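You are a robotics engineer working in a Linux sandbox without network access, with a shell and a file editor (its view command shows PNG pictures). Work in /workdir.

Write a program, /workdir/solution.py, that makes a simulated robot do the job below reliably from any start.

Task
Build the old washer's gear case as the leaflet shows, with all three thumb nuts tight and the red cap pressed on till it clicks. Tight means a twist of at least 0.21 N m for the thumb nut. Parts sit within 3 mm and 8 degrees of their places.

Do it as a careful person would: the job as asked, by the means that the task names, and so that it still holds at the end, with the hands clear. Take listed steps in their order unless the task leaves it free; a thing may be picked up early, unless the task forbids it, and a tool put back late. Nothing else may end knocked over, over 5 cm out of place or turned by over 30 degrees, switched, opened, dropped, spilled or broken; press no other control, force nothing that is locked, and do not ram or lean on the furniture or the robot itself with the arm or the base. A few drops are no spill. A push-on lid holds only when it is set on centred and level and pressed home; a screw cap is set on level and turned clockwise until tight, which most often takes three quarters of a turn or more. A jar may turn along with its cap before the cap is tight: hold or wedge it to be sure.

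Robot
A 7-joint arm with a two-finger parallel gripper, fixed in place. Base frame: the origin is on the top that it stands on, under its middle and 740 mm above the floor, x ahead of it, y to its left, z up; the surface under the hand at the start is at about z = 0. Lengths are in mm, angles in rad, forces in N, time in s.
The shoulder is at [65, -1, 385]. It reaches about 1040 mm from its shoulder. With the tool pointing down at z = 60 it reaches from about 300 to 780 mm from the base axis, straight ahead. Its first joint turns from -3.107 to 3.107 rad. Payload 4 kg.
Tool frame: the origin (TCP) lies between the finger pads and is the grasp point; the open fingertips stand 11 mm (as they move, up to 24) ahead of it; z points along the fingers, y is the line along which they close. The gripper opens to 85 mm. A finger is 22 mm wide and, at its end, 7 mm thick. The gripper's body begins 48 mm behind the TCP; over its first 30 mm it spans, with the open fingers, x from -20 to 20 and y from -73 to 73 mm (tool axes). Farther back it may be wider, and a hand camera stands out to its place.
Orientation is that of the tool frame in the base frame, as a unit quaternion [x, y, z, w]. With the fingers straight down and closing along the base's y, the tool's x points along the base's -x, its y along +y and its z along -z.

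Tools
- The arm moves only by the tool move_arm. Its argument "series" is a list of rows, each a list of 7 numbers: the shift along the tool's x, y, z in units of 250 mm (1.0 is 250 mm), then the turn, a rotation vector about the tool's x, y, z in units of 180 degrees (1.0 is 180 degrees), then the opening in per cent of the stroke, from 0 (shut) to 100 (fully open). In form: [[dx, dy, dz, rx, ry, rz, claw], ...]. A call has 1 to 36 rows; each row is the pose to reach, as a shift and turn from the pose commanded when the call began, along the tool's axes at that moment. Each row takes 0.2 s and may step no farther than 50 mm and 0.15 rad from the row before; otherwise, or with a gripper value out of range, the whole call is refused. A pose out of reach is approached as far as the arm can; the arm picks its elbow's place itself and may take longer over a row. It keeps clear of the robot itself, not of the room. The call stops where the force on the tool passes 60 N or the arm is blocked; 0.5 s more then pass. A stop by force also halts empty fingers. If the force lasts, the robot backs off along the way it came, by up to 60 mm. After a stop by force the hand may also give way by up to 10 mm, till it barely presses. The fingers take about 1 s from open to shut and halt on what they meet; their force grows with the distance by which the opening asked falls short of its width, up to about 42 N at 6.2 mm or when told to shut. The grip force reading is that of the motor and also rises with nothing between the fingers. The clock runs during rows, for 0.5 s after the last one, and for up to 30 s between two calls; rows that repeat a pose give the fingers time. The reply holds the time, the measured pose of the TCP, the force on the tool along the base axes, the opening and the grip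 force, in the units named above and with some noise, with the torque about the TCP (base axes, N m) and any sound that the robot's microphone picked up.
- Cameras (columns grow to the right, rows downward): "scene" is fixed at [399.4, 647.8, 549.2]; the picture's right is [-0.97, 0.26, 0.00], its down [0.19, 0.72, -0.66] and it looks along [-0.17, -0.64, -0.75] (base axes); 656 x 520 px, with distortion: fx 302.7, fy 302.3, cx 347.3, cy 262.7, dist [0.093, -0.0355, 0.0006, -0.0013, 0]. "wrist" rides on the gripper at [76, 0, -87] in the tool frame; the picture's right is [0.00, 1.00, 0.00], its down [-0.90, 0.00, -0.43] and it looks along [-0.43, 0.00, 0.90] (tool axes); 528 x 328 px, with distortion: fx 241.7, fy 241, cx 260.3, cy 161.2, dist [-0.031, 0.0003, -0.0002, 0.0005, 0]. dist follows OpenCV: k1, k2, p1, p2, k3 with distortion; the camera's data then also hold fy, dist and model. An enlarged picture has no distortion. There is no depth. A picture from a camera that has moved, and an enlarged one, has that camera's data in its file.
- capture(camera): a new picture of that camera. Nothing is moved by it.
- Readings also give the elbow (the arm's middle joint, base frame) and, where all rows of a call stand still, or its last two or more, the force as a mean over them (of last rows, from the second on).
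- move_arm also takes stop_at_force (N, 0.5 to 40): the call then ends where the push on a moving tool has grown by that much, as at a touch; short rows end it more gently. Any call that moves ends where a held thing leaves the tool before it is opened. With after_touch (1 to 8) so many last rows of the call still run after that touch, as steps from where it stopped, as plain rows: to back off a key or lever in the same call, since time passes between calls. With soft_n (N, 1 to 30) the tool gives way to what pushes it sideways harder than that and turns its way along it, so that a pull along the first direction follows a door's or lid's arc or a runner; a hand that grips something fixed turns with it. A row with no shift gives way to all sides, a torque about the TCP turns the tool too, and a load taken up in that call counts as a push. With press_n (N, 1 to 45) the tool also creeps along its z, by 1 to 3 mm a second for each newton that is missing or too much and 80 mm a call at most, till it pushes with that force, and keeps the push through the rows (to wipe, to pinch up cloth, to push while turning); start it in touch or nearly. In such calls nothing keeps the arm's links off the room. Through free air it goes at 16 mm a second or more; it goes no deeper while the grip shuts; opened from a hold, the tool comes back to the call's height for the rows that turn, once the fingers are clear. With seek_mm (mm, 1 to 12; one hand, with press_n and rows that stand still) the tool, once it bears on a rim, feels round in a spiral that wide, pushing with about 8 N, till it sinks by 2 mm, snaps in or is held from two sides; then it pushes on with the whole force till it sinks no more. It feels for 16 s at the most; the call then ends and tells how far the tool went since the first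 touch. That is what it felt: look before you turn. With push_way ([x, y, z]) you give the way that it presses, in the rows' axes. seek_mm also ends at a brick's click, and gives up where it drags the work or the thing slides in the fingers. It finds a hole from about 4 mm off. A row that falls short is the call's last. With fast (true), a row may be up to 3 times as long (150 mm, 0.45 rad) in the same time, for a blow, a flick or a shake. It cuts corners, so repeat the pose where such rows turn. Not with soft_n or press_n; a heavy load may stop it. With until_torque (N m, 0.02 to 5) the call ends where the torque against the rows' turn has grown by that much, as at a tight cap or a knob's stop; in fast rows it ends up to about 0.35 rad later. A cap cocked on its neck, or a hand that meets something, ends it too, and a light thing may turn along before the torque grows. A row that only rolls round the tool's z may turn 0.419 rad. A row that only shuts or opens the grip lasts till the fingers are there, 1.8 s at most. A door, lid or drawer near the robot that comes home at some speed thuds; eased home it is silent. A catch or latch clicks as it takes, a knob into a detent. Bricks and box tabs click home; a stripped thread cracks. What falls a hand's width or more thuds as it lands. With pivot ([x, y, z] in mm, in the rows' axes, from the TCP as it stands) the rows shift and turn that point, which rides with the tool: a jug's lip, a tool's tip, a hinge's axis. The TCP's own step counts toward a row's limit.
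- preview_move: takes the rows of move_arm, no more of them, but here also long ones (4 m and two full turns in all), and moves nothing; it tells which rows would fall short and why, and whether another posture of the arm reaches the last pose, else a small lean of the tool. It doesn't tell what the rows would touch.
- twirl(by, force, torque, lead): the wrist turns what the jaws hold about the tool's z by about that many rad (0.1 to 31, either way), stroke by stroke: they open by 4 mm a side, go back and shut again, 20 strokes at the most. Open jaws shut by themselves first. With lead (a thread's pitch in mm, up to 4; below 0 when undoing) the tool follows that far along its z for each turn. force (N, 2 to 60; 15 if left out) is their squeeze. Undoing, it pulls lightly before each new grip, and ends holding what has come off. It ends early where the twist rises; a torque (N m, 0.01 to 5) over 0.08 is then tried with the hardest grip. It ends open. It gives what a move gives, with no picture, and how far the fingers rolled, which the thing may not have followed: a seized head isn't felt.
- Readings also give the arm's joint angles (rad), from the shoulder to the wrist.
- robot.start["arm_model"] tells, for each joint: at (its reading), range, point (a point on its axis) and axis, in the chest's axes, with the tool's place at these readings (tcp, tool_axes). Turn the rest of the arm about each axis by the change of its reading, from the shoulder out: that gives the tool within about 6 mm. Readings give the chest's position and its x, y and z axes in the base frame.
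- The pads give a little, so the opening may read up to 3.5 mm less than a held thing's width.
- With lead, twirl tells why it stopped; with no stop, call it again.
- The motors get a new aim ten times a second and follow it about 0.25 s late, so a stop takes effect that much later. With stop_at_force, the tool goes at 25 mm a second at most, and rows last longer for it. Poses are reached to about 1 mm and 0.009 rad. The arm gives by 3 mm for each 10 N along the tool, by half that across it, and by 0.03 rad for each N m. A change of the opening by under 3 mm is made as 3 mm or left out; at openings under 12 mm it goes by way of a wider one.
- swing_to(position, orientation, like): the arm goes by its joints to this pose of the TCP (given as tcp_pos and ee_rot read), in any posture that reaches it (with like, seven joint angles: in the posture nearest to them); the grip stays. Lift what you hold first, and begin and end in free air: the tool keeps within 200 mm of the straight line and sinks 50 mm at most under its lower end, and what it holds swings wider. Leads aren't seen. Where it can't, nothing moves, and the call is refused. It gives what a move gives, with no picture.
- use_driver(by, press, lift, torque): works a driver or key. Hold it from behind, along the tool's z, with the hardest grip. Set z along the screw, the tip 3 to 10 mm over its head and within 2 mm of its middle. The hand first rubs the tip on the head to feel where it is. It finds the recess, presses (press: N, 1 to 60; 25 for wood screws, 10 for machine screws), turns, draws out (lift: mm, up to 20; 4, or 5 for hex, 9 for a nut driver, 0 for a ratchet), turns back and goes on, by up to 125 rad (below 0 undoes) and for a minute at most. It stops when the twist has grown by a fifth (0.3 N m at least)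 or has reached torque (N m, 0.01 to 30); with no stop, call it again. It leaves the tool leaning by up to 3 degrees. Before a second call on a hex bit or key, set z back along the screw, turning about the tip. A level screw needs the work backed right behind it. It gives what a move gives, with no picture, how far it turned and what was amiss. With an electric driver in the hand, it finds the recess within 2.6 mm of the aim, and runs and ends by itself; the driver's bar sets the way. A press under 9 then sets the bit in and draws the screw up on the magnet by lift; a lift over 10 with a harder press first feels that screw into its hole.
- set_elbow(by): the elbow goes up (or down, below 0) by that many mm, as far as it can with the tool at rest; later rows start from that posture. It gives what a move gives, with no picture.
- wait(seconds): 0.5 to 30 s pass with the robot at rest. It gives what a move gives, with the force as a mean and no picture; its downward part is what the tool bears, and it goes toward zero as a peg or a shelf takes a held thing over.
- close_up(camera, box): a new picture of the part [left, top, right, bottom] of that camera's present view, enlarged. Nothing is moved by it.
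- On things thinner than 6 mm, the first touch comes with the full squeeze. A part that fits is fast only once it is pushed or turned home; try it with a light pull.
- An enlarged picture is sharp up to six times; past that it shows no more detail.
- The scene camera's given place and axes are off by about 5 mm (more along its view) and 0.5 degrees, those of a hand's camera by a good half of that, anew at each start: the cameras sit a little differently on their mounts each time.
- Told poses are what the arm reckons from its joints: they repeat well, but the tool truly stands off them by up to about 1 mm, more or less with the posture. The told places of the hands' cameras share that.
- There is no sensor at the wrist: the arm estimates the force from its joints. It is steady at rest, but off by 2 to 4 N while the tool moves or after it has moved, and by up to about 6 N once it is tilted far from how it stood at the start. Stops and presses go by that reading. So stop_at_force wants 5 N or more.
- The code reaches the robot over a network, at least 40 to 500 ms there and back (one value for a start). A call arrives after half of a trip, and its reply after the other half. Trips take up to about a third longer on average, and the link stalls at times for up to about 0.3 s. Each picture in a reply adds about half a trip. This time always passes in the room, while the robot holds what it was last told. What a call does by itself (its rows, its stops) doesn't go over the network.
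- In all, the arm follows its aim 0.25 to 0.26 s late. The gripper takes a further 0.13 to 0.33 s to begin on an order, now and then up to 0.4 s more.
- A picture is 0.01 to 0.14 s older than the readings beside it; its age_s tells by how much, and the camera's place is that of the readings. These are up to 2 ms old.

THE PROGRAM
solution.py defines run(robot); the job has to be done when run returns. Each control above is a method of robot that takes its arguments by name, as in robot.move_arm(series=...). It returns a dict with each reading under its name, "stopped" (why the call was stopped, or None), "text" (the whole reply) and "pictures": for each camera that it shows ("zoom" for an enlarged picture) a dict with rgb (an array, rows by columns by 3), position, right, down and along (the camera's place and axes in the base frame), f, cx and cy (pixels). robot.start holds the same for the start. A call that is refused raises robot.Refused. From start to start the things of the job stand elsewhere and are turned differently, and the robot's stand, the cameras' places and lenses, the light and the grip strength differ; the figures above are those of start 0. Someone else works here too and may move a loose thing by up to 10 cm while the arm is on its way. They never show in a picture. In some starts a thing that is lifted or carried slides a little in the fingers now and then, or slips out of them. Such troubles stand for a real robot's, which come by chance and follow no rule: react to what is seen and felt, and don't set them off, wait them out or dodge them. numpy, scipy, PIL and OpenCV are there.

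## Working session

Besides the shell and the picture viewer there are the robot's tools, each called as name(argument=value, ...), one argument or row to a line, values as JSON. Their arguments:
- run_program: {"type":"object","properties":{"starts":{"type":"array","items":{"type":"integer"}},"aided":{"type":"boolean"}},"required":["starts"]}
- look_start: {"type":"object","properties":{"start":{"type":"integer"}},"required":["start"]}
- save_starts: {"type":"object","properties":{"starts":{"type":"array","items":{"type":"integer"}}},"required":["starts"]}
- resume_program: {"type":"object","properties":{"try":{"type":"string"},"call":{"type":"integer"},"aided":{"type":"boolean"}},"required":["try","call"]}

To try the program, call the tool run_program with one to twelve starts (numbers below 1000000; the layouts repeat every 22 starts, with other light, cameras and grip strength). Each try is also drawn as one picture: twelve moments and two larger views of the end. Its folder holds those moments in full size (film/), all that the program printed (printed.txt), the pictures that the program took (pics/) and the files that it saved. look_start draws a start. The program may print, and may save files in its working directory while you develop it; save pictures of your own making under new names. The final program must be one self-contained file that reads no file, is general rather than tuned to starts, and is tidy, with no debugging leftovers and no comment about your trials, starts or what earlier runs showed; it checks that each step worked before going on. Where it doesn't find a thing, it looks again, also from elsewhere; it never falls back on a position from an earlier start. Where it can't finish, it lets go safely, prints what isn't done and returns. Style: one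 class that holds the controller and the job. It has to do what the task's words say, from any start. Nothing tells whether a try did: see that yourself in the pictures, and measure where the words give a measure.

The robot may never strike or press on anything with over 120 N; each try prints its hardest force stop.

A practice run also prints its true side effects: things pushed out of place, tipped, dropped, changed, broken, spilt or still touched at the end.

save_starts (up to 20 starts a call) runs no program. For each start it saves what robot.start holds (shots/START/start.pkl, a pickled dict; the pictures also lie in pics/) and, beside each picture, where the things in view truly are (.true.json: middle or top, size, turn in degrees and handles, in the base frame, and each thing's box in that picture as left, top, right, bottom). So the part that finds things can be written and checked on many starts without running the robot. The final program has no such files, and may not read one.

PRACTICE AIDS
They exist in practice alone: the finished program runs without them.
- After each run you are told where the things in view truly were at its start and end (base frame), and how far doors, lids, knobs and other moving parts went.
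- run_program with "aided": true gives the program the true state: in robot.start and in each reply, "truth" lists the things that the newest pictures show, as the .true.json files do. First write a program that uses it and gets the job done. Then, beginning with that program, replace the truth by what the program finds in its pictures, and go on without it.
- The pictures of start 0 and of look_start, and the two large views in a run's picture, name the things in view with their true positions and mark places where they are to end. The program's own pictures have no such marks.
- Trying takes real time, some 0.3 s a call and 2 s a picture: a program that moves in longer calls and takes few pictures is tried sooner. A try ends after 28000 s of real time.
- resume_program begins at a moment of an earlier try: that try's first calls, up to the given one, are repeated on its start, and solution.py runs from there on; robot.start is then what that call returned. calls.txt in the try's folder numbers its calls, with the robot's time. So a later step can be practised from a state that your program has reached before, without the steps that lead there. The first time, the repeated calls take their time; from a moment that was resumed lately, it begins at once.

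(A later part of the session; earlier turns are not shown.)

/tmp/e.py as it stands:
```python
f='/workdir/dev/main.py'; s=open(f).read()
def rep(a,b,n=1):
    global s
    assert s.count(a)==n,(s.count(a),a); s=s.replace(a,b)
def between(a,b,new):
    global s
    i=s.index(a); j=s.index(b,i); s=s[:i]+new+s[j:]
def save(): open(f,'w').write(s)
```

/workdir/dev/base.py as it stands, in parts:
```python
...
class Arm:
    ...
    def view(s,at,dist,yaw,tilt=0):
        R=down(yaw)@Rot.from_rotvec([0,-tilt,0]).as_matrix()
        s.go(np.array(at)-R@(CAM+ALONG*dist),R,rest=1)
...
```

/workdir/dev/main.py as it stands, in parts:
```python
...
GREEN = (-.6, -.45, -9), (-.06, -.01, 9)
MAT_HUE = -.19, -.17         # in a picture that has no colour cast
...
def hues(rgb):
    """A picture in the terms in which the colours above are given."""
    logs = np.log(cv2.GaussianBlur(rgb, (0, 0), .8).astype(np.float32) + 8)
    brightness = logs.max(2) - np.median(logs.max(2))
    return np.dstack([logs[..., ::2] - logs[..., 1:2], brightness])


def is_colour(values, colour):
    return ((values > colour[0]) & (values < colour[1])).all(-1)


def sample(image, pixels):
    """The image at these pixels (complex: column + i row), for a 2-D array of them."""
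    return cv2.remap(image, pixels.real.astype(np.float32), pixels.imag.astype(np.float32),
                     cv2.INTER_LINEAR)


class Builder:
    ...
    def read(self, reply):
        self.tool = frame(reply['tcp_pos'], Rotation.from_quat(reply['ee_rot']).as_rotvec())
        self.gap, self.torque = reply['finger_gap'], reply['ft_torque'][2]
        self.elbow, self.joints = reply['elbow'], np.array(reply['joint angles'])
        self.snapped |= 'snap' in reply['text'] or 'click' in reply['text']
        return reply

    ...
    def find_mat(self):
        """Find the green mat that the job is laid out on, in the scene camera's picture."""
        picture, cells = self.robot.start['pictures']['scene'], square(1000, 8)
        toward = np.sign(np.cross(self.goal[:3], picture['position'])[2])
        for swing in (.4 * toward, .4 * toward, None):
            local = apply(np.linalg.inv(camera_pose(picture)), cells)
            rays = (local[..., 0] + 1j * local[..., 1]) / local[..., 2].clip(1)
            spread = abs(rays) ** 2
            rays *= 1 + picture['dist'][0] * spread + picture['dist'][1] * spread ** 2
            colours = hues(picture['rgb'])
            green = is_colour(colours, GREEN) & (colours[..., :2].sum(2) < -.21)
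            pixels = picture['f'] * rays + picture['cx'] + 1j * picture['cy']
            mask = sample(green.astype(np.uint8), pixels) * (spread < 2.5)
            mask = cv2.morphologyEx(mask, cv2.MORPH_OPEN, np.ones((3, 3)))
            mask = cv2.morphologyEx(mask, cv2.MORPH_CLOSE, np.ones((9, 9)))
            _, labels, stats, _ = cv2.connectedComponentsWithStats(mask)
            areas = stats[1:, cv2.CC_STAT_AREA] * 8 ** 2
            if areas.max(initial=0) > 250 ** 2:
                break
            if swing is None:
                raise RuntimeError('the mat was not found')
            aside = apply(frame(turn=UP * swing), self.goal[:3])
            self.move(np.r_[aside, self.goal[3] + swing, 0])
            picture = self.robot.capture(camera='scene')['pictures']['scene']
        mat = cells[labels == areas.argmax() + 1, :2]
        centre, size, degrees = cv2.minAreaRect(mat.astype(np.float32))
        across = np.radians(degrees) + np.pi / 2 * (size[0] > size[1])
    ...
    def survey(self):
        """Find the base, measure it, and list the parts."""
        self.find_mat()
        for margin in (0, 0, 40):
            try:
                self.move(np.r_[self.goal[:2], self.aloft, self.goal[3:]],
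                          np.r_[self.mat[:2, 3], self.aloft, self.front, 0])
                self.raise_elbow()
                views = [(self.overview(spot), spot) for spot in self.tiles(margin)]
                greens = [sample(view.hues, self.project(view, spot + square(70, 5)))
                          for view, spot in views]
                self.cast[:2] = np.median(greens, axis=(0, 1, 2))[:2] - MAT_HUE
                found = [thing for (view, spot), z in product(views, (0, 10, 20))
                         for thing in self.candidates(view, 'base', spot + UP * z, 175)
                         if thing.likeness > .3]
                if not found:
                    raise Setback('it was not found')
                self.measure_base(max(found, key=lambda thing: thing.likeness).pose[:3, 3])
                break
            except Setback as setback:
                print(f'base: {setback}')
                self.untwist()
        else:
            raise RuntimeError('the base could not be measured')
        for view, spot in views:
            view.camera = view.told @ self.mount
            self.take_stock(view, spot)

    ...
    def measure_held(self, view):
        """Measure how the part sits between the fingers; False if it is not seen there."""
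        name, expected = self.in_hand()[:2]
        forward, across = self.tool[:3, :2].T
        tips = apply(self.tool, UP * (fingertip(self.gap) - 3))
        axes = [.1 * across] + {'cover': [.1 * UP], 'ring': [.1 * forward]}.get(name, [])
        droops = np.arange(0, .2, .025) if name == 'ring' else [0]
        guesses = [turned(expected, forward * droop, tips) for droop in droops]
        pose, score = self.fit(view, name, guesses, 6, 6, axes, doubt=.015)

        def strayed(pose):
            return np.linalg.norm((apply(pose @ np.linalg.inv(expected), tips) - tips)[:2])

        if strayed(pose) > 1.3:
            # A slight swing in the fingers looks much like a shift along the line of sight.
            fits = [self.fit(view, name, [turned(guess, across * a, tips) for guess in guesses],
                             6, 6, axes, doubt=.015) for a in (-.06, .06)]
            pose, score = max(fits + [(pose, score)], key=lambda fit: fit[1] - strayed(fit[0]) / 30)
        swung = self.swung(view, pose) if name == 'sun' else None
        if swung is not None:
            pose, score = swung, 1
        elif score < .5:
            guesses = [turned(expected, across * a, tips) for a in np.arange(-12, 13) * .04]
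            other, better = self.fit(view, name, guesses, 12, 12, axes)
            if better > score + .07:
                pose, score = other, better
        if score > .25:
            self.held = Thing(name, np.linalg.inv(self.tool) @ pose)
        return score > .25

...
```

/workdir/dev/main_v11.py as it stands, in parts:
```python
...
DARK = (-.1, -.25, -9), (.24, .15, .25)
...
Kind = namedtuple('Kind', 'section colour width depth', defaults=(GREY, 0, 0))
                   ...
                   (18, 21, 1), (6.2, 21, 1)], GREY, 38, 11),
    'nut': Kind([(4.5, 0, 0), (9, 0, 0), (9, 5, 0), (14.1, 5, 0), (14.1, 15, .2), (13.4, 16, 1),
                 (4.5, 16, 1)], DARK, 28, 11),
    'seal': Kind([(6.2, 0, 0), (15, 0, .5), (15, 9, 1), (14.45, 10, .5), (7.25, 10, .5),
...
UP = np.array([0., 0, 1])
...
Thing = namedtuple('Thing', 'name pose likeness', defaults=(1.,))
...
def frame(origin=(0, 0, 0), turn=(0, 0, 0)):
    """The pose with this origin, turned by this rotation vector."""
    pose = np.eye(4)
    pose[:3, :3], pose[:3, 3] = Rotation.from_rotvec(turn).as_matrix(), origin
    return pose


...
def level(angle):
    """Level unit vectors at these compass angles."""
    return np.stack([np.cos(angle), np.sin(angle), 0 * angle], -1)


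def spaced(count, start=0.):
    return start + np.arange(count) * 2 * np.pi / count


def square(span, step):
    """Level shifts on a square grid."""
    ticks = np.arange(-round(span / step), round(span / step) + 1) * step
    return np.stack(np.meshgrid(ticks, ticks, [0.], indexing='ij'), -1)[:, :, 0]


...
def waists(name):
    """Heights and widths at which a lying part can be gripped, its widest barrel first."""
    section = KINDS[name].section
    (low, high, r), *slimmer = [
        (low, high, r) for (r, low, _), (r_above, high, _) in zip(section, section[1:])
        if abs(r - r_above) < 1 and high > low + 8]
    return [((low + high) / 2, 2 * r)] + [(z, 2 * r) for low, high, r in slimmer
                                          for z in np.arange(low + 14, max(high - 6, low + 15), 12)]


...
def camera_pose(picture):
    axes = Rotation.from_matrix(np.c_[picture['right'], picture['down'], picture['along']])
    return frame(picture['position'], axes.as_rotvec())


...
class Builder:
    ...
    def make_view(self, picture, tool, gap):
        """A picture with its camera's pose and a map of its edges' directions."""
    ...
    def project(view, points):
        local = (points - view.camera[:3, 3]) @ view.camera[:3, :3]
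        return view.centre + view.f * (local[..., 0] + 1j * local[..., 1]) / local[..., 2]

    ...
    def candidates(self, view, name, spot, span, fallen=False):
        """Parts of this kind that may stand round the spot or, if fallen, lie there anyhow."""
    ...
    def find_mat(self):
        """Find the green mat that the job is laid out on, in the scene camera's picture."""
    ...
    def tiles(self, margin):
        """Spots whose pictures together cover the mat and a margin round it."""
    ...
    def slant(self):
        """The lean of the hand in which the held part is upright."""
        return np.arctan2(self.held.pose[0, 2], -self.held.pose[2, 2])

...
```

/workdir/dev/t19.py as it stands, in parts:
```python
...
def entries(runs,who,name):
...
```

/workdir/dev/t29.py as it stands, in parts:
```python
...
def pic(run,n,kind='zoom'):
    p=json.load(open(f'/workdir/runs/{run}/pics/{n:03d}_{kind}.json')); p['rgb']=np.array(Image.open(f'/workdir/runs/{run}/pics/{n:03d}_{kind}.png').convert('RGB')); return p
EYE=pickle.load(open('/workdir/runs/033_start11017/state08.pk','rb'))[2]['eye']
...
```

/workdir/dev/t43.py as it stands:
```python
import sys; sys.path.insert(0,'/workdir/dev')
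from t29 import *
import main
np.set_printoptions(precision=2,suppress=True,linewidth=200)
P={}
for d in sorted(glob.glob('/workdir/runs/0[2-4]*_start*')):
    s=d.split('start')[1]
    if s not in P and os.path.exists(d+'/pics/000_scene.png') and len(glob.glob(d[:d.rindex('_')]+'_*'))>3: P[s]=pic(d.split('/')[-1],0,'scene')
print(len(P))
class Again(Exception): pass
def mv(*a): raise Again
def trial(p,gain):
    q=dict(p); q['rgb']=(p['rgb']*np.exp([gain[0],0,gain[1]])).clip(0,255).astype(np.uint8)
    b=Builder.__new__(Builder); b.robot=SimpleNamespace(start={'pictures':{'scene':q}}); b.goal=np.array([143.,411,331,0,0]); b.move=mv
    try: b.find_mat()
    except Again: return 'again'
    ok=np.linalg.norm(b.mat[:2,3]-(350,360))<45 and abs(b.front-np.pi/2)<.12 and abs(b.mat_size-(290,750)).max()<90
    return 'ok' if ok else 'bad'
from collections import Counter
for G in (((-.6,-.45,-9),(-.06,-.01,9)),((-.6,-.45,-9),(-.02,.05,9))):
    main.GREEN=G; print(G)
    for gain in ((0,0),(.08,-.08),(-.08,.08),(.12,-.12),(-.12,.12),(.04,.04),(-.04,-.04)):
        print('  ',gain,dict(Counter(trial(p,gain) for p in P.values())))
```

View /tmp/a.png

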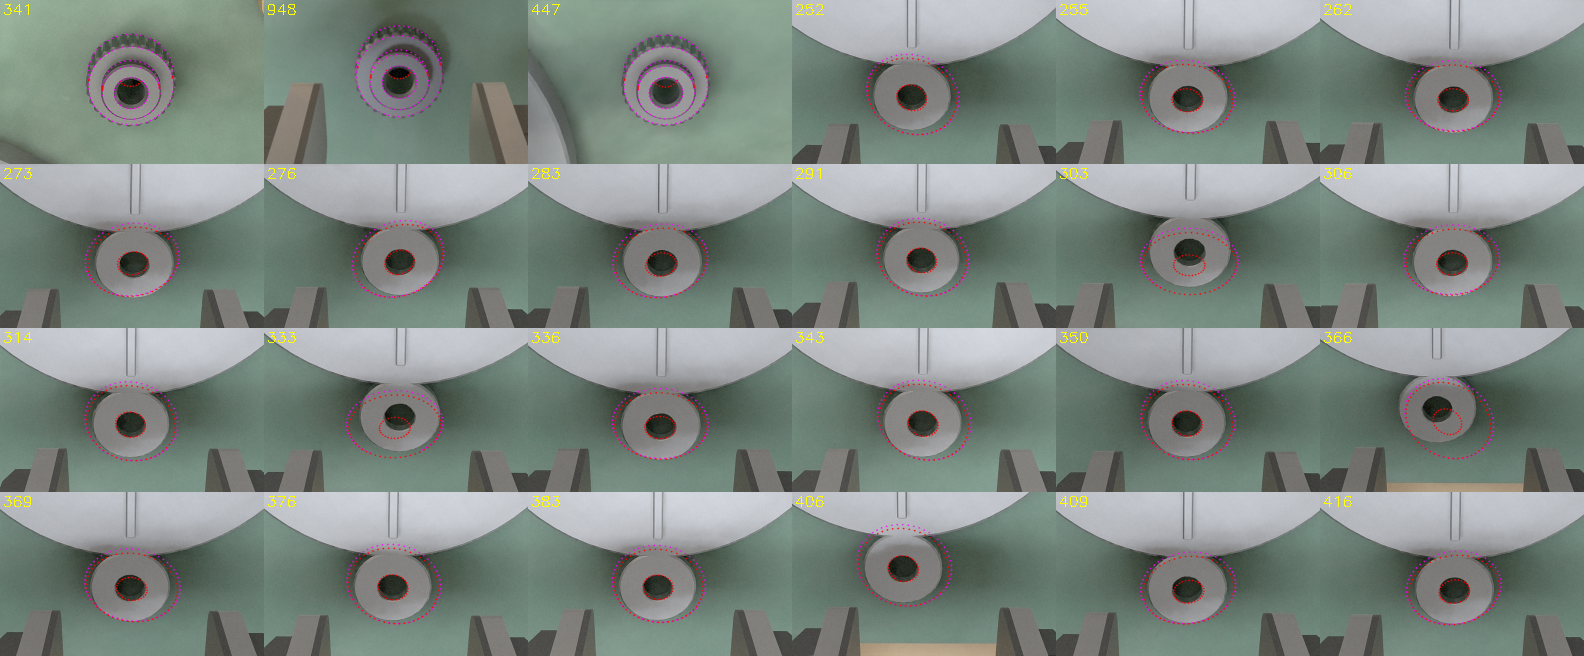

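```bash
cd /workdir && cat /tmp/o1.txt; cp /tmp/a.png /tmp/b.png; python - <<'EOF'
exec(open('/tmp/e.py').read())
between("""            colours = hues(picture['rgb'])
""","""            mask = cv2.morphologyEx(mask, cv2.MORPH_OPEN""","""            pixels = picture['f'] * rays + picture['cx'] + 1j * picture['cy']
            colours = sample(hues(picture['rgb']), pixels) * (spread < 2.5)[..., None]
            for _ in range(3):
                # The camera's colour cast is taken out by what has been found of the mat.
                green = is_colour(colours, GREEN) & (colours[..., :2].sum(2) < -.21)
                if green.any():
                    colours[..., :2] -= np.median(colours[green, :2], axis=0) - MAT_HUE
""")
rep("mask = cv2.morphologyEx(mask, cv2.MORPH_OPEN,","mask = cv2.morphologyEx(np.uint8(green), cv2.MORPH_OPEN,")
save()
EOF
sed -i 's/for G in (.*/for G in (((-.6,-.45,-9),(-.06,-.01,9)),((-.45,-.35,-9),(-.06,-.01,9))):/' dev/t43.py; time python dev/t43.py
```

```text
68
((-0.6, -0.45, -9), (-0.06, -0.01, 9))
   (0, 0) {'ok': 68}
   (0.08, -0.08) {'ok': 68}
   (-0.08, 0.08) {'ok': 68}
   (0.12, -0.12) {'ok': 62, 'bad': 6}
   (-0.12, 0.12) {'ok': 68}
   (0.04, 0.04) {'ok': 68}
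   (-0.04, -0.04) {'ok': 68}
((-0.45, -0.35, -9), (-0.06, -0.01, 9))
   (0, 0) {'ok': 68}
   (0.08, -0.08) {'ok': 68}
   (-0.08, 0.08) {'ok': 68}
   (0.12, -0.12) {'ok': 61, 'bad': 6, 'again': 1}
   (-0.12, 0.12) {'ok': 67, 'bad': 1}
   (0.04, 0.04) {'ok': 68}
   (-0.04, -0.04) {'ok': 68}
real	0m36.459s
user	0m34.399s
sys	0m2.333s
```

View /tmp/b.png

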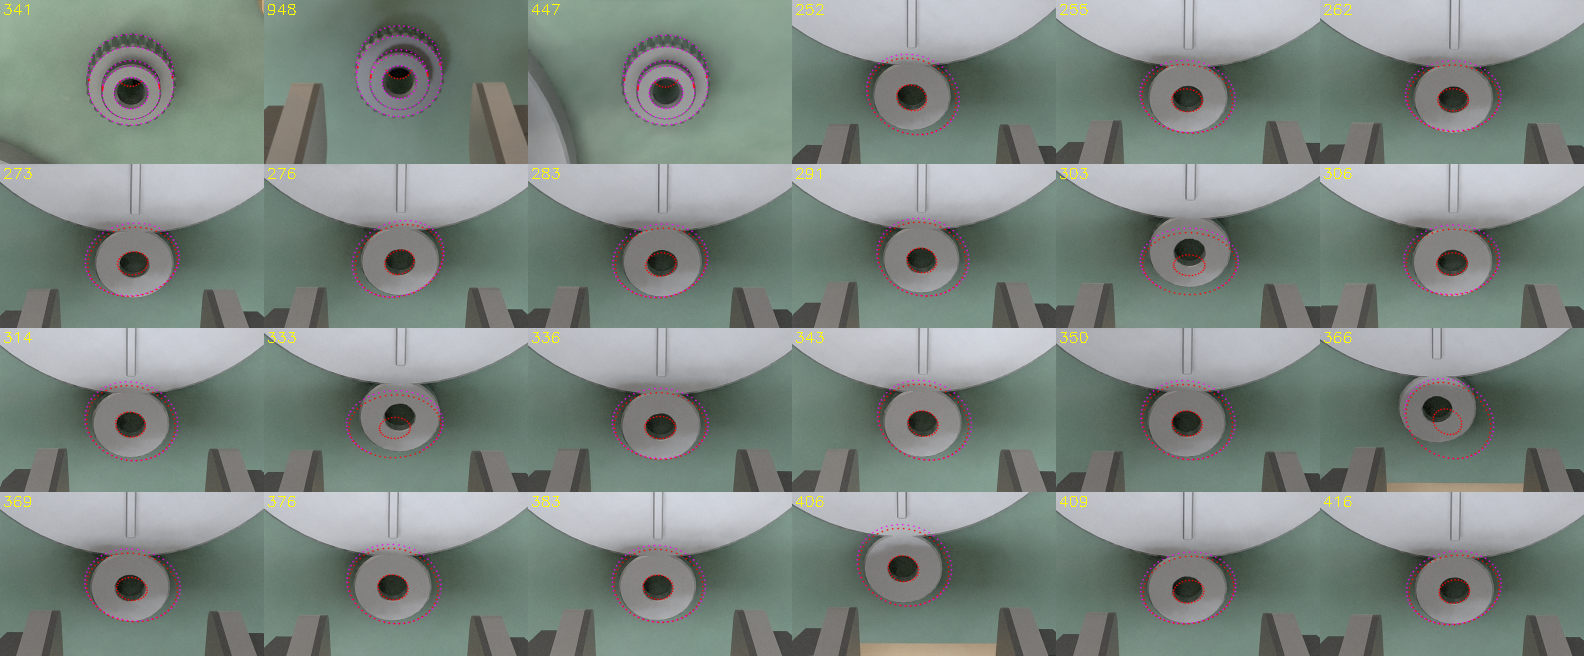

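```bash
cd /workdir && cat /tmp/o1.txt; pgrep -f t42; cp /tmp/a.png /tmp/b.png; sed -i 's/for G in (.*/for G in (((-.6,-.45,-9),(-.02,-.01,9)),((-.6,-.45,-9),(0,0,9))):/' dev/t43.py; time python dev/t43.py
```

```text
44
029_start6606 341 None | 16 [ 0. -0. -1.] 0.60 | 16 [ 0. -0. -1.] 0.48
028_start6604 948 None | 16 [ 0. -0. -1.] 0.58 | 16 [ 0. -0. -1.] 0.48
033_start11017 447 None | 16 [ 0. -0. -1.] 0.62 | 16 [ 0. -0. -1.] 0.50
028_start6604 596 None | None | None
028_start6604 604 None | None | None
028_start6604 607 None | None | None
028_start6604 615 None | None | None
028_start6604 622 None | None | None
028_start6604 625 None | None | None
028_start6604 633 None | None | None
028_start6604 641 None | None | None
028_start6604 682 None | None | None
028_start6604 748 None | None | None
028_start6604 796 None | None | None
028_start6604 828 None | None | None
028_start6604 839 None | None | None
028_start6604 853 None | None | None
028_start6604 888 22 [-0.69 -0.72  0.04] 0.38 | 22 [-0.71 -0.71  0.01] 0.43 | 22 [-0.7  -0.71  0.01] 0.45
028_start6604 891 22 [-0.71 -0.71  0.02] 0.38 | 22 [-0.71 -0.71  0.  ] 0.41 | 22 [-0.7  -0.71  0.  ] 0.43
029_start6601 654 16 [-0.02  0.   -1.  ] 0.45 | 16 [ 0.01  0.01 -1.  ] 0.49 | 16 [ 0.01  0.02 -1.  ] 0.42
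029_start6601 677 22 [ 0.74 -0.67  0.01] 0.31 | 22 [ 0.73 -0.69  0.01] 0.36 | 22 [ 0.73 -0.69  0.02] 0.36
029_start6603 366 21 [-0.51  0.86  0.  ] 0.44 | 21 [-0.5   0.86 -0.  ] 0.40 | 21 [-0.5   0.86 -0.01] 0.40
029_start6606 381 76 [-0.06  0.09 -0.99] 0.40 | 75 [-0.06  0.13 -0.99] 0.53 | 77 [-0.06  0.12 -0.99] 0.52
029_start6606 383 75 [-0.03  0.08 -1.  ] 0.44 | 75 [-0.06  0.11 -0.99] 0.55 | 77 [-0.07  0.12 -0.99] 0.51
029_start6606 407 21 [-0.62  0.79 -0.  ] 0.35 | 21 [-0.62  0.79 -0.  ] 0.36 | 21 [-0.62  0.79 -0.  ] 0.33
68
((-0.6, -0.45, -9), (-0.02, -0.01, 9))
   (0, 0) {'ok': 68}
   (0.08, -0.08) {'ok': 62, 'bad': 6}
   (-0.08, 0.08) {'ok': 68}
   (0.12, -0.12) {'ok': 55, 'bad': 13}
   (-0.12, 0.12) {'ok': 67, 'bad': 1}
   (0.04, 0.04) {'ok': 68}
   (-0.04, -0.04) {'ok': 68}
((-0.6, -0.45, -9), (0, 0, 9))
   (0, 0) {'ok': 68}
   (0.08, -0.08) {'ok': 59, 'bad': 9}
   (-0.08, 0.08) {'ok': 68}
   (0.12, -0.12) {'ok': 53, 'bad': 15}
   (-0.12, 0.12) {'ok': 67, 'bad': 1}
   (0.04, 0.04) {'ok': 66, 'bad': 2}
   (-0.04, -0.04) {'ok': 68}
real	0m39.066s
user	0m37.295s
sys	0m2.825s
```

View /tmp/b.png

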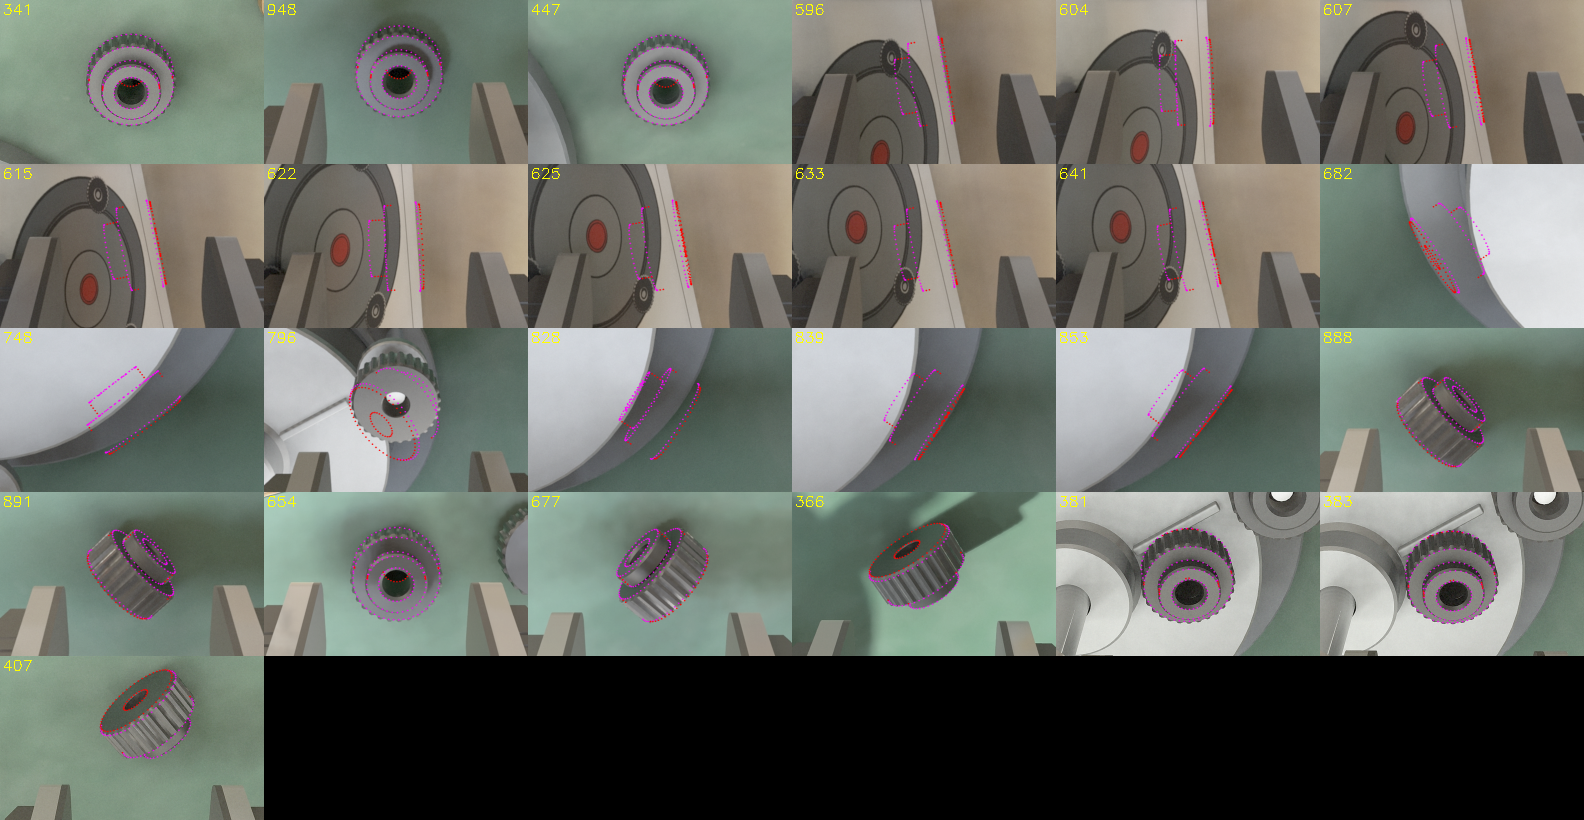

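```bash
cd /workdir && python - <<'EOF'
exec(open('/tmp/e.py').read())
rep("""    'nut': Kind([(4.5, 0, 0), (9, 0, 0), (9, 5, 0), (14.1, 5, 0), (14.1, 15, .2), (13.4, 16, 1),
                 (4.5, 16, 1)], DARK, 28, 11),""","""    'nut': Kind([(5.3, 0, 0), (8.9, 0, 0), (8.9, 5, 0), (13.4, 5, 0), (14.1, 15, .2),
                 (13.4, 16, 1), (4.5, 16, 1)], DARK, 28, 11),""")
rep("""        (low, high, r) for (r, low, _), (r_above, high, _) in zip(section, section[1:])
""","""        (low, high, max(r, r_above))
        for (r, low, _), (r_above, high, _) in zip(section, section[1:])
""")
rep("""            colours = sample(hues(picture['rgb']), pixels) * (spread < 2.5)[..., None]
            for _ in range(3):
                # The camera's colour cast is taken out by what has been found of the mat.
                green = is_colour(colours, GREEN) & (colours[..., :2].sum(2) < -.21)
""","""            colours = sample(hues(picture['rgb']), pixels)
            shown = colours.any(2) & (spread < 2.5)
            for _ in range(3):
                # The camera's colour cast is taken out by what has been found of the mat.
                green = shown & is_colour(colours, GREEN) & (colours[..., :2].sum(2) < -.21)
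""")
save()
EOF
cat > dev/t44.py <<'EOF'
import sys; sys.path.insert(0,'/workdir/dev')
from t29 import *
import main_v11
np.set_printoptions(precision=2,suppress=True,linewidth=200)
runs=['023','024','025','028','029','033','037']
for name in sys.argv[1].split(','):
    tot=0
    for run,n,pos,ax,sc,d in list(entries(runs,'measure_held',name))[::1+2*(name in('bush','sun'))]:
        try: b,v,p=lv(run,n)
        except Exception: continue
        b.tool,b.gap=v.tool,v.gap; o=[]; tot+=1; e=p['held'][1]
        for f in (main_v11.Builder.measure_held,Builder.measure_held):
            b.held=Thing(name,e); f(b,v); o.append(np.r_[(b.held.pose-e)[[0,2],3],b.slant()-np.arctan2(e[0,2],-e[2,2])])
        if abs(o[0]-o[1]).max()>.05: print('  ',name,run,n,round(np.arctan2(e[0,2],-e[2,2]),2),*o,flush=True)
    print(name,tot,flush=True)
EOF
cat > dev/t45.py <<'EOF'
import sys; sys.path.insert(0,'/workdir/dev')
from t29 import *
np.set_printoptions(precision=3,suppress=True,linewidth=200)
R={}; rng=np.random.default_rng(0)
for d in sorted(glob.glob('/workdir/runs/0[34]*_start*'))[::-1]:
    run=d.split('/')[-1]; s=run.split('start')[1]
    if s in R or run[:3] not in ('036','040','042'): continue
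    b=Builder.__new__(Builder); b.mount=np.eye(4); b.cast=np.zeros(3); b.robot=SimpleNamespace(start={'pictures':{'scene':pic(run,0,'scene')}}); b.goal=np.array([143.,411,331,0,0]); b.find_mat()
    b.built=[];b.loose=[];b.refuted=[];b.floor=0; b.tool=frame((700,360,0))
    g=0 if s=='15409' else rng.choice([-.08,.08]); views=[]
    for n in (4,6,9):
        p=pic(run,n); p['rgb']=(p['rgb']*np.exp([g,0,-g])).clip(0,255).astype(np.uint8); v=b.make_view(p,camera_pose(p)@np.linalg.inv(EYE),85)
        views.append((v,min(b.tiles(0),key=lambda t:abs(t[0]-v.camera[0,3]))))
    greens=[sample(view.hues,b.project(view,spot+square(70,5))) for view,spot in views]
    b.cast[:2]=np.median(greens,axis=(0,1,2))[:2]-MAT_HUE
    v=views[1][0]; grey=np.median(sample(v.hues,b.project(v,np.array([350.5,345.5,22])+47*level(spaced(40)))[None])[0],0)[:2]
    f=[t for z in (0,10,20) for t in b.candidates(v,'base',views[1][1]+UP*z,175)]; t=max(f,key=lambda t:t.likeness)
    R[s]=np.r_[b.cast[:2]-grey,t.likeness,t.pose[:3,3],b.mat[:2,3],b.mat_size,b.front]
A=np.array(list(R.values())); print(len(A))
for q in (0,10,50,90,100): print(q,np.percentile(A,q,axis=0))
print(R['15409'])
EOF
(python dev/t44.py planet,bearing,nut,ring,cover,seal,pulley,cap,bush,sun > /tmp/o1.txt 2>&1 &); python dev/t45.py; sed -i 's/for G in (.*/for G in (GREEN,):/' dev/t43.py; python dev/t43.py; while pgrep -f t44.py >/dev/null; do sleep 5; done; cat /tmp/o1.txt
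```

```text
68
((-0.6, -0.45, -9), (-0.06, -0.01, 9))
   (0, 0) {'ok': 68}
   (0.08, -0.08) {'ok': 68}
   (-0.08, 0.08) {'ok': 68}
   (0.12, -0.12) {'ok': 62, 'bad': 6}
   (-0.12, 0.12) {'ok': 68}
   (0.04, 0.04) {'ok': 68}
   (-0.04, -0.04) {'ok': 68}
   planet 029_start6608 528 -0.0 [-1.95  3.71 -0.02] [ 0.51  1.49 -0.06]
   planet 037_start13204 173 0.04 [-2.43  4.07  0.01] [ 1.53  0.7  -0.05]
planet 299
   bearing 029_start6609 46 -0.07 [-2.6   3.    0.01] [-0.17  0.17 -0.  ]
bearing 114
   nut 023_start4406 366 0.14 [ 1.74 -0.81 -0.01] [ 1.37 -0.54  0.  ]
   nut 023_start4418 373 0.14 [ 1.72 -1.3  -0.02] [ 1.25 -0.86 -0.01]
   nut 025_start6604 336 0.28 [ 1.87 -1.25 -0.02] [ 1.75 -1.16 -0.02]
   nut 025_start6606 390 0.28 [ 1.93 -1.26 -0.04] [ 1.78 -1.16 -0.03]
nut 138
ring 51
cover 59
seal 39
pulley 43
cap 42
   bush 029_start6612 105 -1.68 [ 0.69 -0.22  0.03] [-0.18  1.79  0.07]
   bush 037_start13201 439 1.06 [-0.44 -1.75  0.12] [ 2.24  3.26 -0.06]
   bush 037_start13202 195 1.08 [ 0.43 -2.08  0.01] [ 0.59  1.41 -0.05]
bush 106
   sun 023_start4424 227 -0.0 [ 2.95 -1.83 -0.02] [ 2.88 -1.65 -0.02]
   sun 025_start6601 239 0.01 [ 1.5  -3.23  0.01] [-5.8   0.03  0.06]
   sun 025_start6612 240 0.04 [ 1.96  2.89 -0.05] [ 2.83  0.95 -0.04]
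   sun 033_start11001 352 0.0 [ 1.38 -1.78  0.  ] [ 1.09 -0.33 -0.01]
sun 57Traceback (most recent call last):
  File "/workdir/dev/t45.py", line 17, in <module>
    f=[t for z in (0,10,20) for t in b.candidates(v,'base',views[1][1]+UP*z,175)]; t=max(f,key=lambda t:t.likeness)
                                                                                     ~~~^^^^^^^^^^^^^^^^^^^^^^^^^^^
ValueError: max() iterable argument is empty
```

```bash
cd /workdir && sed -i "s/        if strayed(pose) > 1.3:/        if strayed(pose) > 1.3 and name != 'sun':/" dev/main.py && python - <<'EOF'
s=open('/workdir/dev/t45.py').read()
s=s.replace("; t=max(f,key=lambda t:t.likeness)","""
    if not f: print('none',run,g,b.cast,grey,[v.camera[:3,3] for v,_ in views],[x for _,x in views]); continue
    t=max(f,key=lambda t:t.likeness)""")
open('/workdir/dev/t45.py','w').write(s)
EOF
time python dev/t45.py
```

```text
none 042_start15408 -0.08 [0.047 0.157 0.   ] [-0.105  0.116] [array([606. , 452.4, 370.6]), array([352.4, 448.8, 370.9]), array([ 99.5, 445.1, 371.9])] [array([603.826, 355.086,   0.   ]), array([351.951, 351.898,   0.   ]), array([100.075, 348.71 ,   0.   ])]
none 042_start15407 -0.08 [0.041 0.108 0.   ] [-0.1    0.086] [array([103.1, 443.9, 371.7]), array([356.5, 444.3, 370.6]), array([608.7, 444.7, 372. ])] [array([ 96., 348.,   0.]), array([352., 348.,   0.]), array([608., 348.,   0.])]Traceback (most recent call last):
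  File "/workdir/dev/t45.py", line 12, in <module>
    p=pic(run,n); p['rgb']=(p['rgb']*np.exp([g,0,-g])).clip(0,255).astype(np.uint8); v=b.make_view(p,camera_pose(p)@np.linalg.inv(EYE),85)
  File "/workdir/dev/t29.py", line 6, in pic
    p=json.load(open(f'/workdir/runs/{run}/pics/{n:03d}_{kind}.json')); p['rgb']=np.array(Image.open(f'/workdir/runs/{run}/pics/{n:03d}_{kind}.png').convert('RGB')); return p
                ~~~~^^^^^^^^^^^^^^^^^^^^^^^^^^^^^^^^^^^^^^^^^^^^^^^^^
FileNotFoundError: [Errno 2] No such file or directory: '/workdir/runs/036_start20/pics/004_zoom.json'

real	0m23.178s
user	0m39.865s
sys	0m2.018s
```

```bash
cd /workdir && sed -i "s/spot + square(70, 5)/spot + square(135, 5)/" dev/main.py && sed -i "s/square(70,5)/square(135,5)/; s/for n in (4,6,9):/for n in sorted(int(os.path.basename(f).split('_')[0]) for f in glob.glob(d+'\/pics\/*zoom.png'))[:3]:/" dev/t45.py; time python dev/t45.py
```

```text
36
0 [ -0.018  -0.022   0.627 343.198 338.901  -1.952 336.    344.    288.    712.      1.557]
10 [ -0.006  -0.016   0.635 347.605 340.947   0.976 344.    348.    288.    744.216   1.571]
50 [  0.004  -0.005   0.688 349.692 343.846   5.646 352.    356.    296.    760.      1.571]
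90 [  0.014   0.007   0.739 352.871 347.349   9.362 360.    368.    298.272 769.814   1.571]
100 [  0.024   0.031   0.754 353.938 349.579  12.638 372.    376.    304.    776.      1.584]
[ -0.006   0.001   0.657 351.029 343.42    1.317 352.    348.    296.    768.      1.571]
real	0m36.174s
user	1m2.785s
sys	0m3.155s
```

```bash
cd /workdir && awk 'length>100' dev/main.py | wc -l && python -m py_compile dev/main.py && wc -l dev/main.py && cp dev/main.py dev/main_v12.py && diff dev/main.py solution.py | head -200; cat dev/mk.sh
```

```text
0
1680 dev/main.py
30d29
< MAT_HUE = -.19, -.17         # in a picture that has no colour cast
47,48c46,47
<     'nut': Kind([(5.3, 0, 0), (8.9, 0, 0), (8.9, 5, 0), (13.4, 5, 0), (14.1, 15, .2),
<                  (13.4, 16, 1), (4.5, 16, 1)], DARK, 28, 11),
---
>     'nut': Kind([(4.5, 0, 0), (9, 0, 0), (9, 5, 0), (14.1, 5, 0), (14.1, 15, .2), (13.4, 16, 1),
>                  (4.5, 16, 1)], DARK, 28, 11),
231,232c230
<         (low, high, max(r, r_above))
<         for (r, low, _), (r_above, high, _) in zip(section, section[1:])
---
>         (low, high, r) for (r, low, _), (r_above, high, _) in zip(section, section[1:])
757,758c755
<         Unless it is free to `rise`, it rests on the mat.  A small part's slight tilt is not seen
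<         for sure, and counts as none.
---
>         Unless it is free to `rise`, it rests on the mat.
767,768d763
<         if radius(name) < 30 and pose[2, 2] > np.cos(.11):
<             pose = frame(top(Thing(name, pose)) - UP * height(name))
849a845,846
>             colours = hues(picture['rgb'])
>             green = is_colour(colours, GREEN) & (colours[..., :2].sum(2) < -.21)
851,858c848,849
<             colours = sample(hues(picture['rgb']), pixels)
<             shown = colours.any(2) & (spread < 2.5)
<             for _ in range(3):
<                 # The camera's colour cast is taken out by what has been found of the mat.
<                 green = shown & is_colour(colours, GREEN) & (colours[..., :2].sum(2) < -.21)
<                 if green.any():
<                     colours[..., :2] -= np.median(colours[green, :2], axis=0) - MAT_HUE
<             mask = cv2.morphologyEx(np.uint8(green), cv2.MORPH_OPEN, np.ones((3, 3)))
---
>             mask = sample(green.astype(np.uint8), pixels) * (spread < 2.5)
>             mask = cv2.morphologyEx(mask, cv2.MORPH_OPEN, np.ones((3, 3)))
954,956d944
<                 greens = [sample(view.hues, self.project(view, spot + square(135, 5)))
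<                           for view, spot in views]
<                 self.cast[:2] = np.median(greens, axis=(0, 1, 2))[:2] - MAT_HUE
1117,1118d1104
<         if name == 'nut':
<             fits = [(self.way_up(view, pose), score) for pose, score in fits]
1125,1132d1110
<     def way_up(self, view, pose):
<         """A nut's pose, turned over if its collar shows: its disc looks alike from both sides."""
<         (r, z, _), angles = KINDS['nut'].section[2], spaced(40)
<         other = pose @ frame(UP * (height('nut') + z), (np.pi, 0, 0))
<         collar = r * level(angles), level(angles + np.pi / 2), np.ones(40)
<         shows = self.match(view, other, collar, square(1.5, .25).reshape(-1, 3), 1).max() > .6
<         return other if shows and not is_lying(pose) else pose
< 
1273,1281d1250
< 
<         def strayed(pose):
<             return np.linalg.norm((apply(pose @ np.linalg.inv(expected), tips) - tips)[:2])
< 
<         if strayed(pose) > 1.3 and name != 'sun':
<             # A slight swing in the fingers looks much like a shift along the line of sight.
<             fits = [self.fit(view, name, [turned(guess, across * a, tips) for guess in guesses],
<                              6, 6, axes, doubt=.015) for a in (-.06, .06)]
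<             pose, score = max(fits + [(pose, score)], key=lambda fit: fit[1] - strayed(fit[0]) / 30)
1553c1522
<         for _ in range(60):
---
>         for _ in range(30):
#!/bin/bash
# usage: mk.sh [stop_after_installs] [resume_state] [extra_file]
cd /workdir
{ cat dev/main.py; echo; echo "_STOP=${1:-99}; _RESUME='${2:-}'; _TRACE=['sight','start_on','slide_down','height_on','press','feel','screw','tighten','run_down','pick','put_on','search','untwist']"; cat dev/hooks.py; [ -n "$3" ] && cat $3; } > solution.py
python -c "import ast;ast.parse(open('/workdir/solution.py').read())"
```

```bash
cd /workdir && dev/mk.sh 9 && tail -5 solution.py
```

```text
    _pk.dump({k: v for k, v in robot.start.items() if k != 'truth'}, open('start.pk', 'wb'))
    try: Builder(_Robot(robot)).run()
    except Exception:
        _log(_tb.format_exc()); print(_tb.format_exc()[-600:])
    _log(f'== end at call {_S.n} t={_S.t:.0f} real={_time.time() - _S.t0:.0f}')
```

run_program(
  starts=[15409,15415],
)

```text
start 15409: the program ran to its end; ended at 369 s after 207 calls; force stops 0; side effects: none; picture: runs/043_start15409/film.png
truly, at the start (base frame, mm): thrust bearing middle [478.0, 472.0, 20.0], turned -180.0 degrees; thrust bearing middle [528.0, 472.0, 20.0], turned -180.0 degrees; flanged bush middle [485.0, 415.0, 26.0], turned -180.0 degrees; planet gear middle [215.0, 465.0, 21.0], turned -180.0 degrees; flanged bush middle [540.0, 415.0, 26.0], turned -180.0 degrees; planet gear middle [153.0, 465.0, 21.0], turned -180.0 degrees; flanged bush middle [595.0, 415.0, 26.0], turned -180.0 degrees; planet gear middle [91.0, 465.0, 21.0], turned -180.0 degrees; flanged bush middle [650.0, 415.0, 26.0], turned -180.0 degrees; planet gear middle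 [29.0, 465.0, 21.0], turned -180.0 degrees; sun gear shaft middle [485.0, 340.0, 51.0], turned -180.0 degrees; ring gear middle [615.0, 298.0, 27.0], turned -180.0 degrees; gear case cover middle [160.0, 303.0, 19.0], turned 180.0 degrees; shaft seal middle [25.0, 270.0, 20.0], turned -180.0 degrees; belt pulley middle [28.0, 345.0, 16.0], turned -180.0 degrees; thumb nut middle [585.0, 472.0, 16.0], turned -180.0 degrees
truly, at the end (base frame, mm): thrust bearing middle [351.0, 346.0, 27.0], turned -135.0 degrees; thrust bearing middle [528.0, 472.0, 20.0], turned -180.0 degrees; flanged bush middle [382.0, 346.0, 40.0], turned 130.0 degrees; planet gear middle [382.0, 346.0, 45.0], turned 180.0 degrees; flanged bush middle [350.0, 377.0, 40.0], turned 179.0 degrees; planet gear middle [351.0, 377.0, 45.0], turned -179.0 degrees; flanged bush middle [319.0, 345.0, 40.0], turned -135.0 degrees; planet gear middle [319.0, 345.0, 45.0], turned 180.0 degrees; flanged bush middle [351.0, 314.0, 40.0], turned 180.0 degrees; planet gear middle [351.0, 314.0, 45.0], turned 180.0 degrees; sun gear shaft middle [485.0, 340.0, 51.0], turned -180.0 degrees; ring gear middle [615.0, 298.0, 27.0], turned -180.0 degrees; gear case cover middle [160.0, 303.0, 19.0], turned -180.0 degrees; shaft seal middle [25.0, 270.0, 20.0], turned -180.0 degrees; belt pulley middle [28.0, 345.0, 16.0], turned -180.0 degrees; thumb nut middle [585.0, 472.0, 16.0], turned -180.0 degrees
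Not finished: dev stop. Still to be fitted: 1 bearing, 1 sun, 1 ring, 1 cover, 3 nut, 1 seal, 1 pulley, 1 cap.

start 15415: the program ran to its end; ended at 321 s after 222 calls; force stops 0; side effects: none; picture: runs/043_start15415/film.png
truly, at the start (base frame, mm): thrust bearing middle [478.0, 472.0, 20.0], turned -180.0 degrees; thrust bearing middle [528.0, 472.0, 20.0], turned -180.0 degrees; flanged bush middle [485.0, 415.0, 26.0], turned -180.0 degrees; planet gear middle [215.0, 465.0, 21.0], turned -180.0 degrees; flanged bush middle [540.0, 415.0, 26.0], turned -180.0 degrees; planet gear middle [153.0, 465.0, 21.0], turned -180.0 degrees; flanged bush middle [595.0, 415.0, 26.0], turned -180.0 degrees; planet gear middle [91.0, 465.0, 21.0], turned -180.0 degrees; flanged bush middle [650.0, 415.0, 26.0], turned -180.0 degrees; planet gear middle [29.0, 465.0, 21.0], turned -180.0 degrees; sun gear shaft middle [485.0, 340.0, 51.0], turned -180.0 degrees; ring gear middle [615.0, 298.0, 27.0], turned -180.0 degrees; gear case cover middle [160.0, 303.0, 19.0], turned 180.0 degrees; shaft seal middle [25.0, 270.0, 20.0], turned -180.0 degrees; belt pulley middle [28.0, 345.0, 16.0], turned -180.0 degrees; thumb nut middle [585.0, 472.0, 16.0], turned -180.0 degrees
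truly, at the end (base frame, mm): thrust bearing middle [351.0, 346.0, 27.0], turned 135.0 degrees; thrust bearing middle [528.0, 472.0, 20.0], turned -180.0 degrees; flanged bush middle [351.0, 377.0, 40.0], turned 173.0 degrees; planet gear middle [351.0, 377.0, 45.0], turned -179.0 degrees; flanged bush middle [319.0, 346.0, 40.0], turned -134.0 degrees; planet gear middle [319.0, 346.0, 45.0], turned 180.0 degrees; flanged bush middle [351.0, 314.0, 40.0], turned -180.0 degrees; planet gear middle [351.0, 314.0, 45.0], turned -180.0 degrees; flanged bush middle [382.0, 346.0, 40.0], turned 134.0 degrees; planet gear middle [382.0, 346.0, 45.0], turned 178.0 degrees; sun gear shaft middle [485.0, 340.0, 51.0], turned -180.0 degrees; ring gear middle [615.0, 298.0, 27.0], turned -180.0 degrees; gear case cover middle [160.0, 303.0, 19.0], turned -180.0 degrees; shaft seal middle [25.0, 270.0, 20.0], turned -180.0 degrees; belt pulley middle [28.0, 345.0, 16.0], turned -180.0 degrees; thumb nut middle [585.0, 472.0, 16.0], turned -180.0 degrees
Not finished: dev stop. Still to be fitted: 1 bearing, 1 sun, 1 ring, 1 cover, 3 nut, 1 seal, 1 pulley, 1 cap.
```

```bash
cd /workdir && cp dev/main.py solution.py && cmp dev/main.py solution.py
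```

```text
(no output)
```

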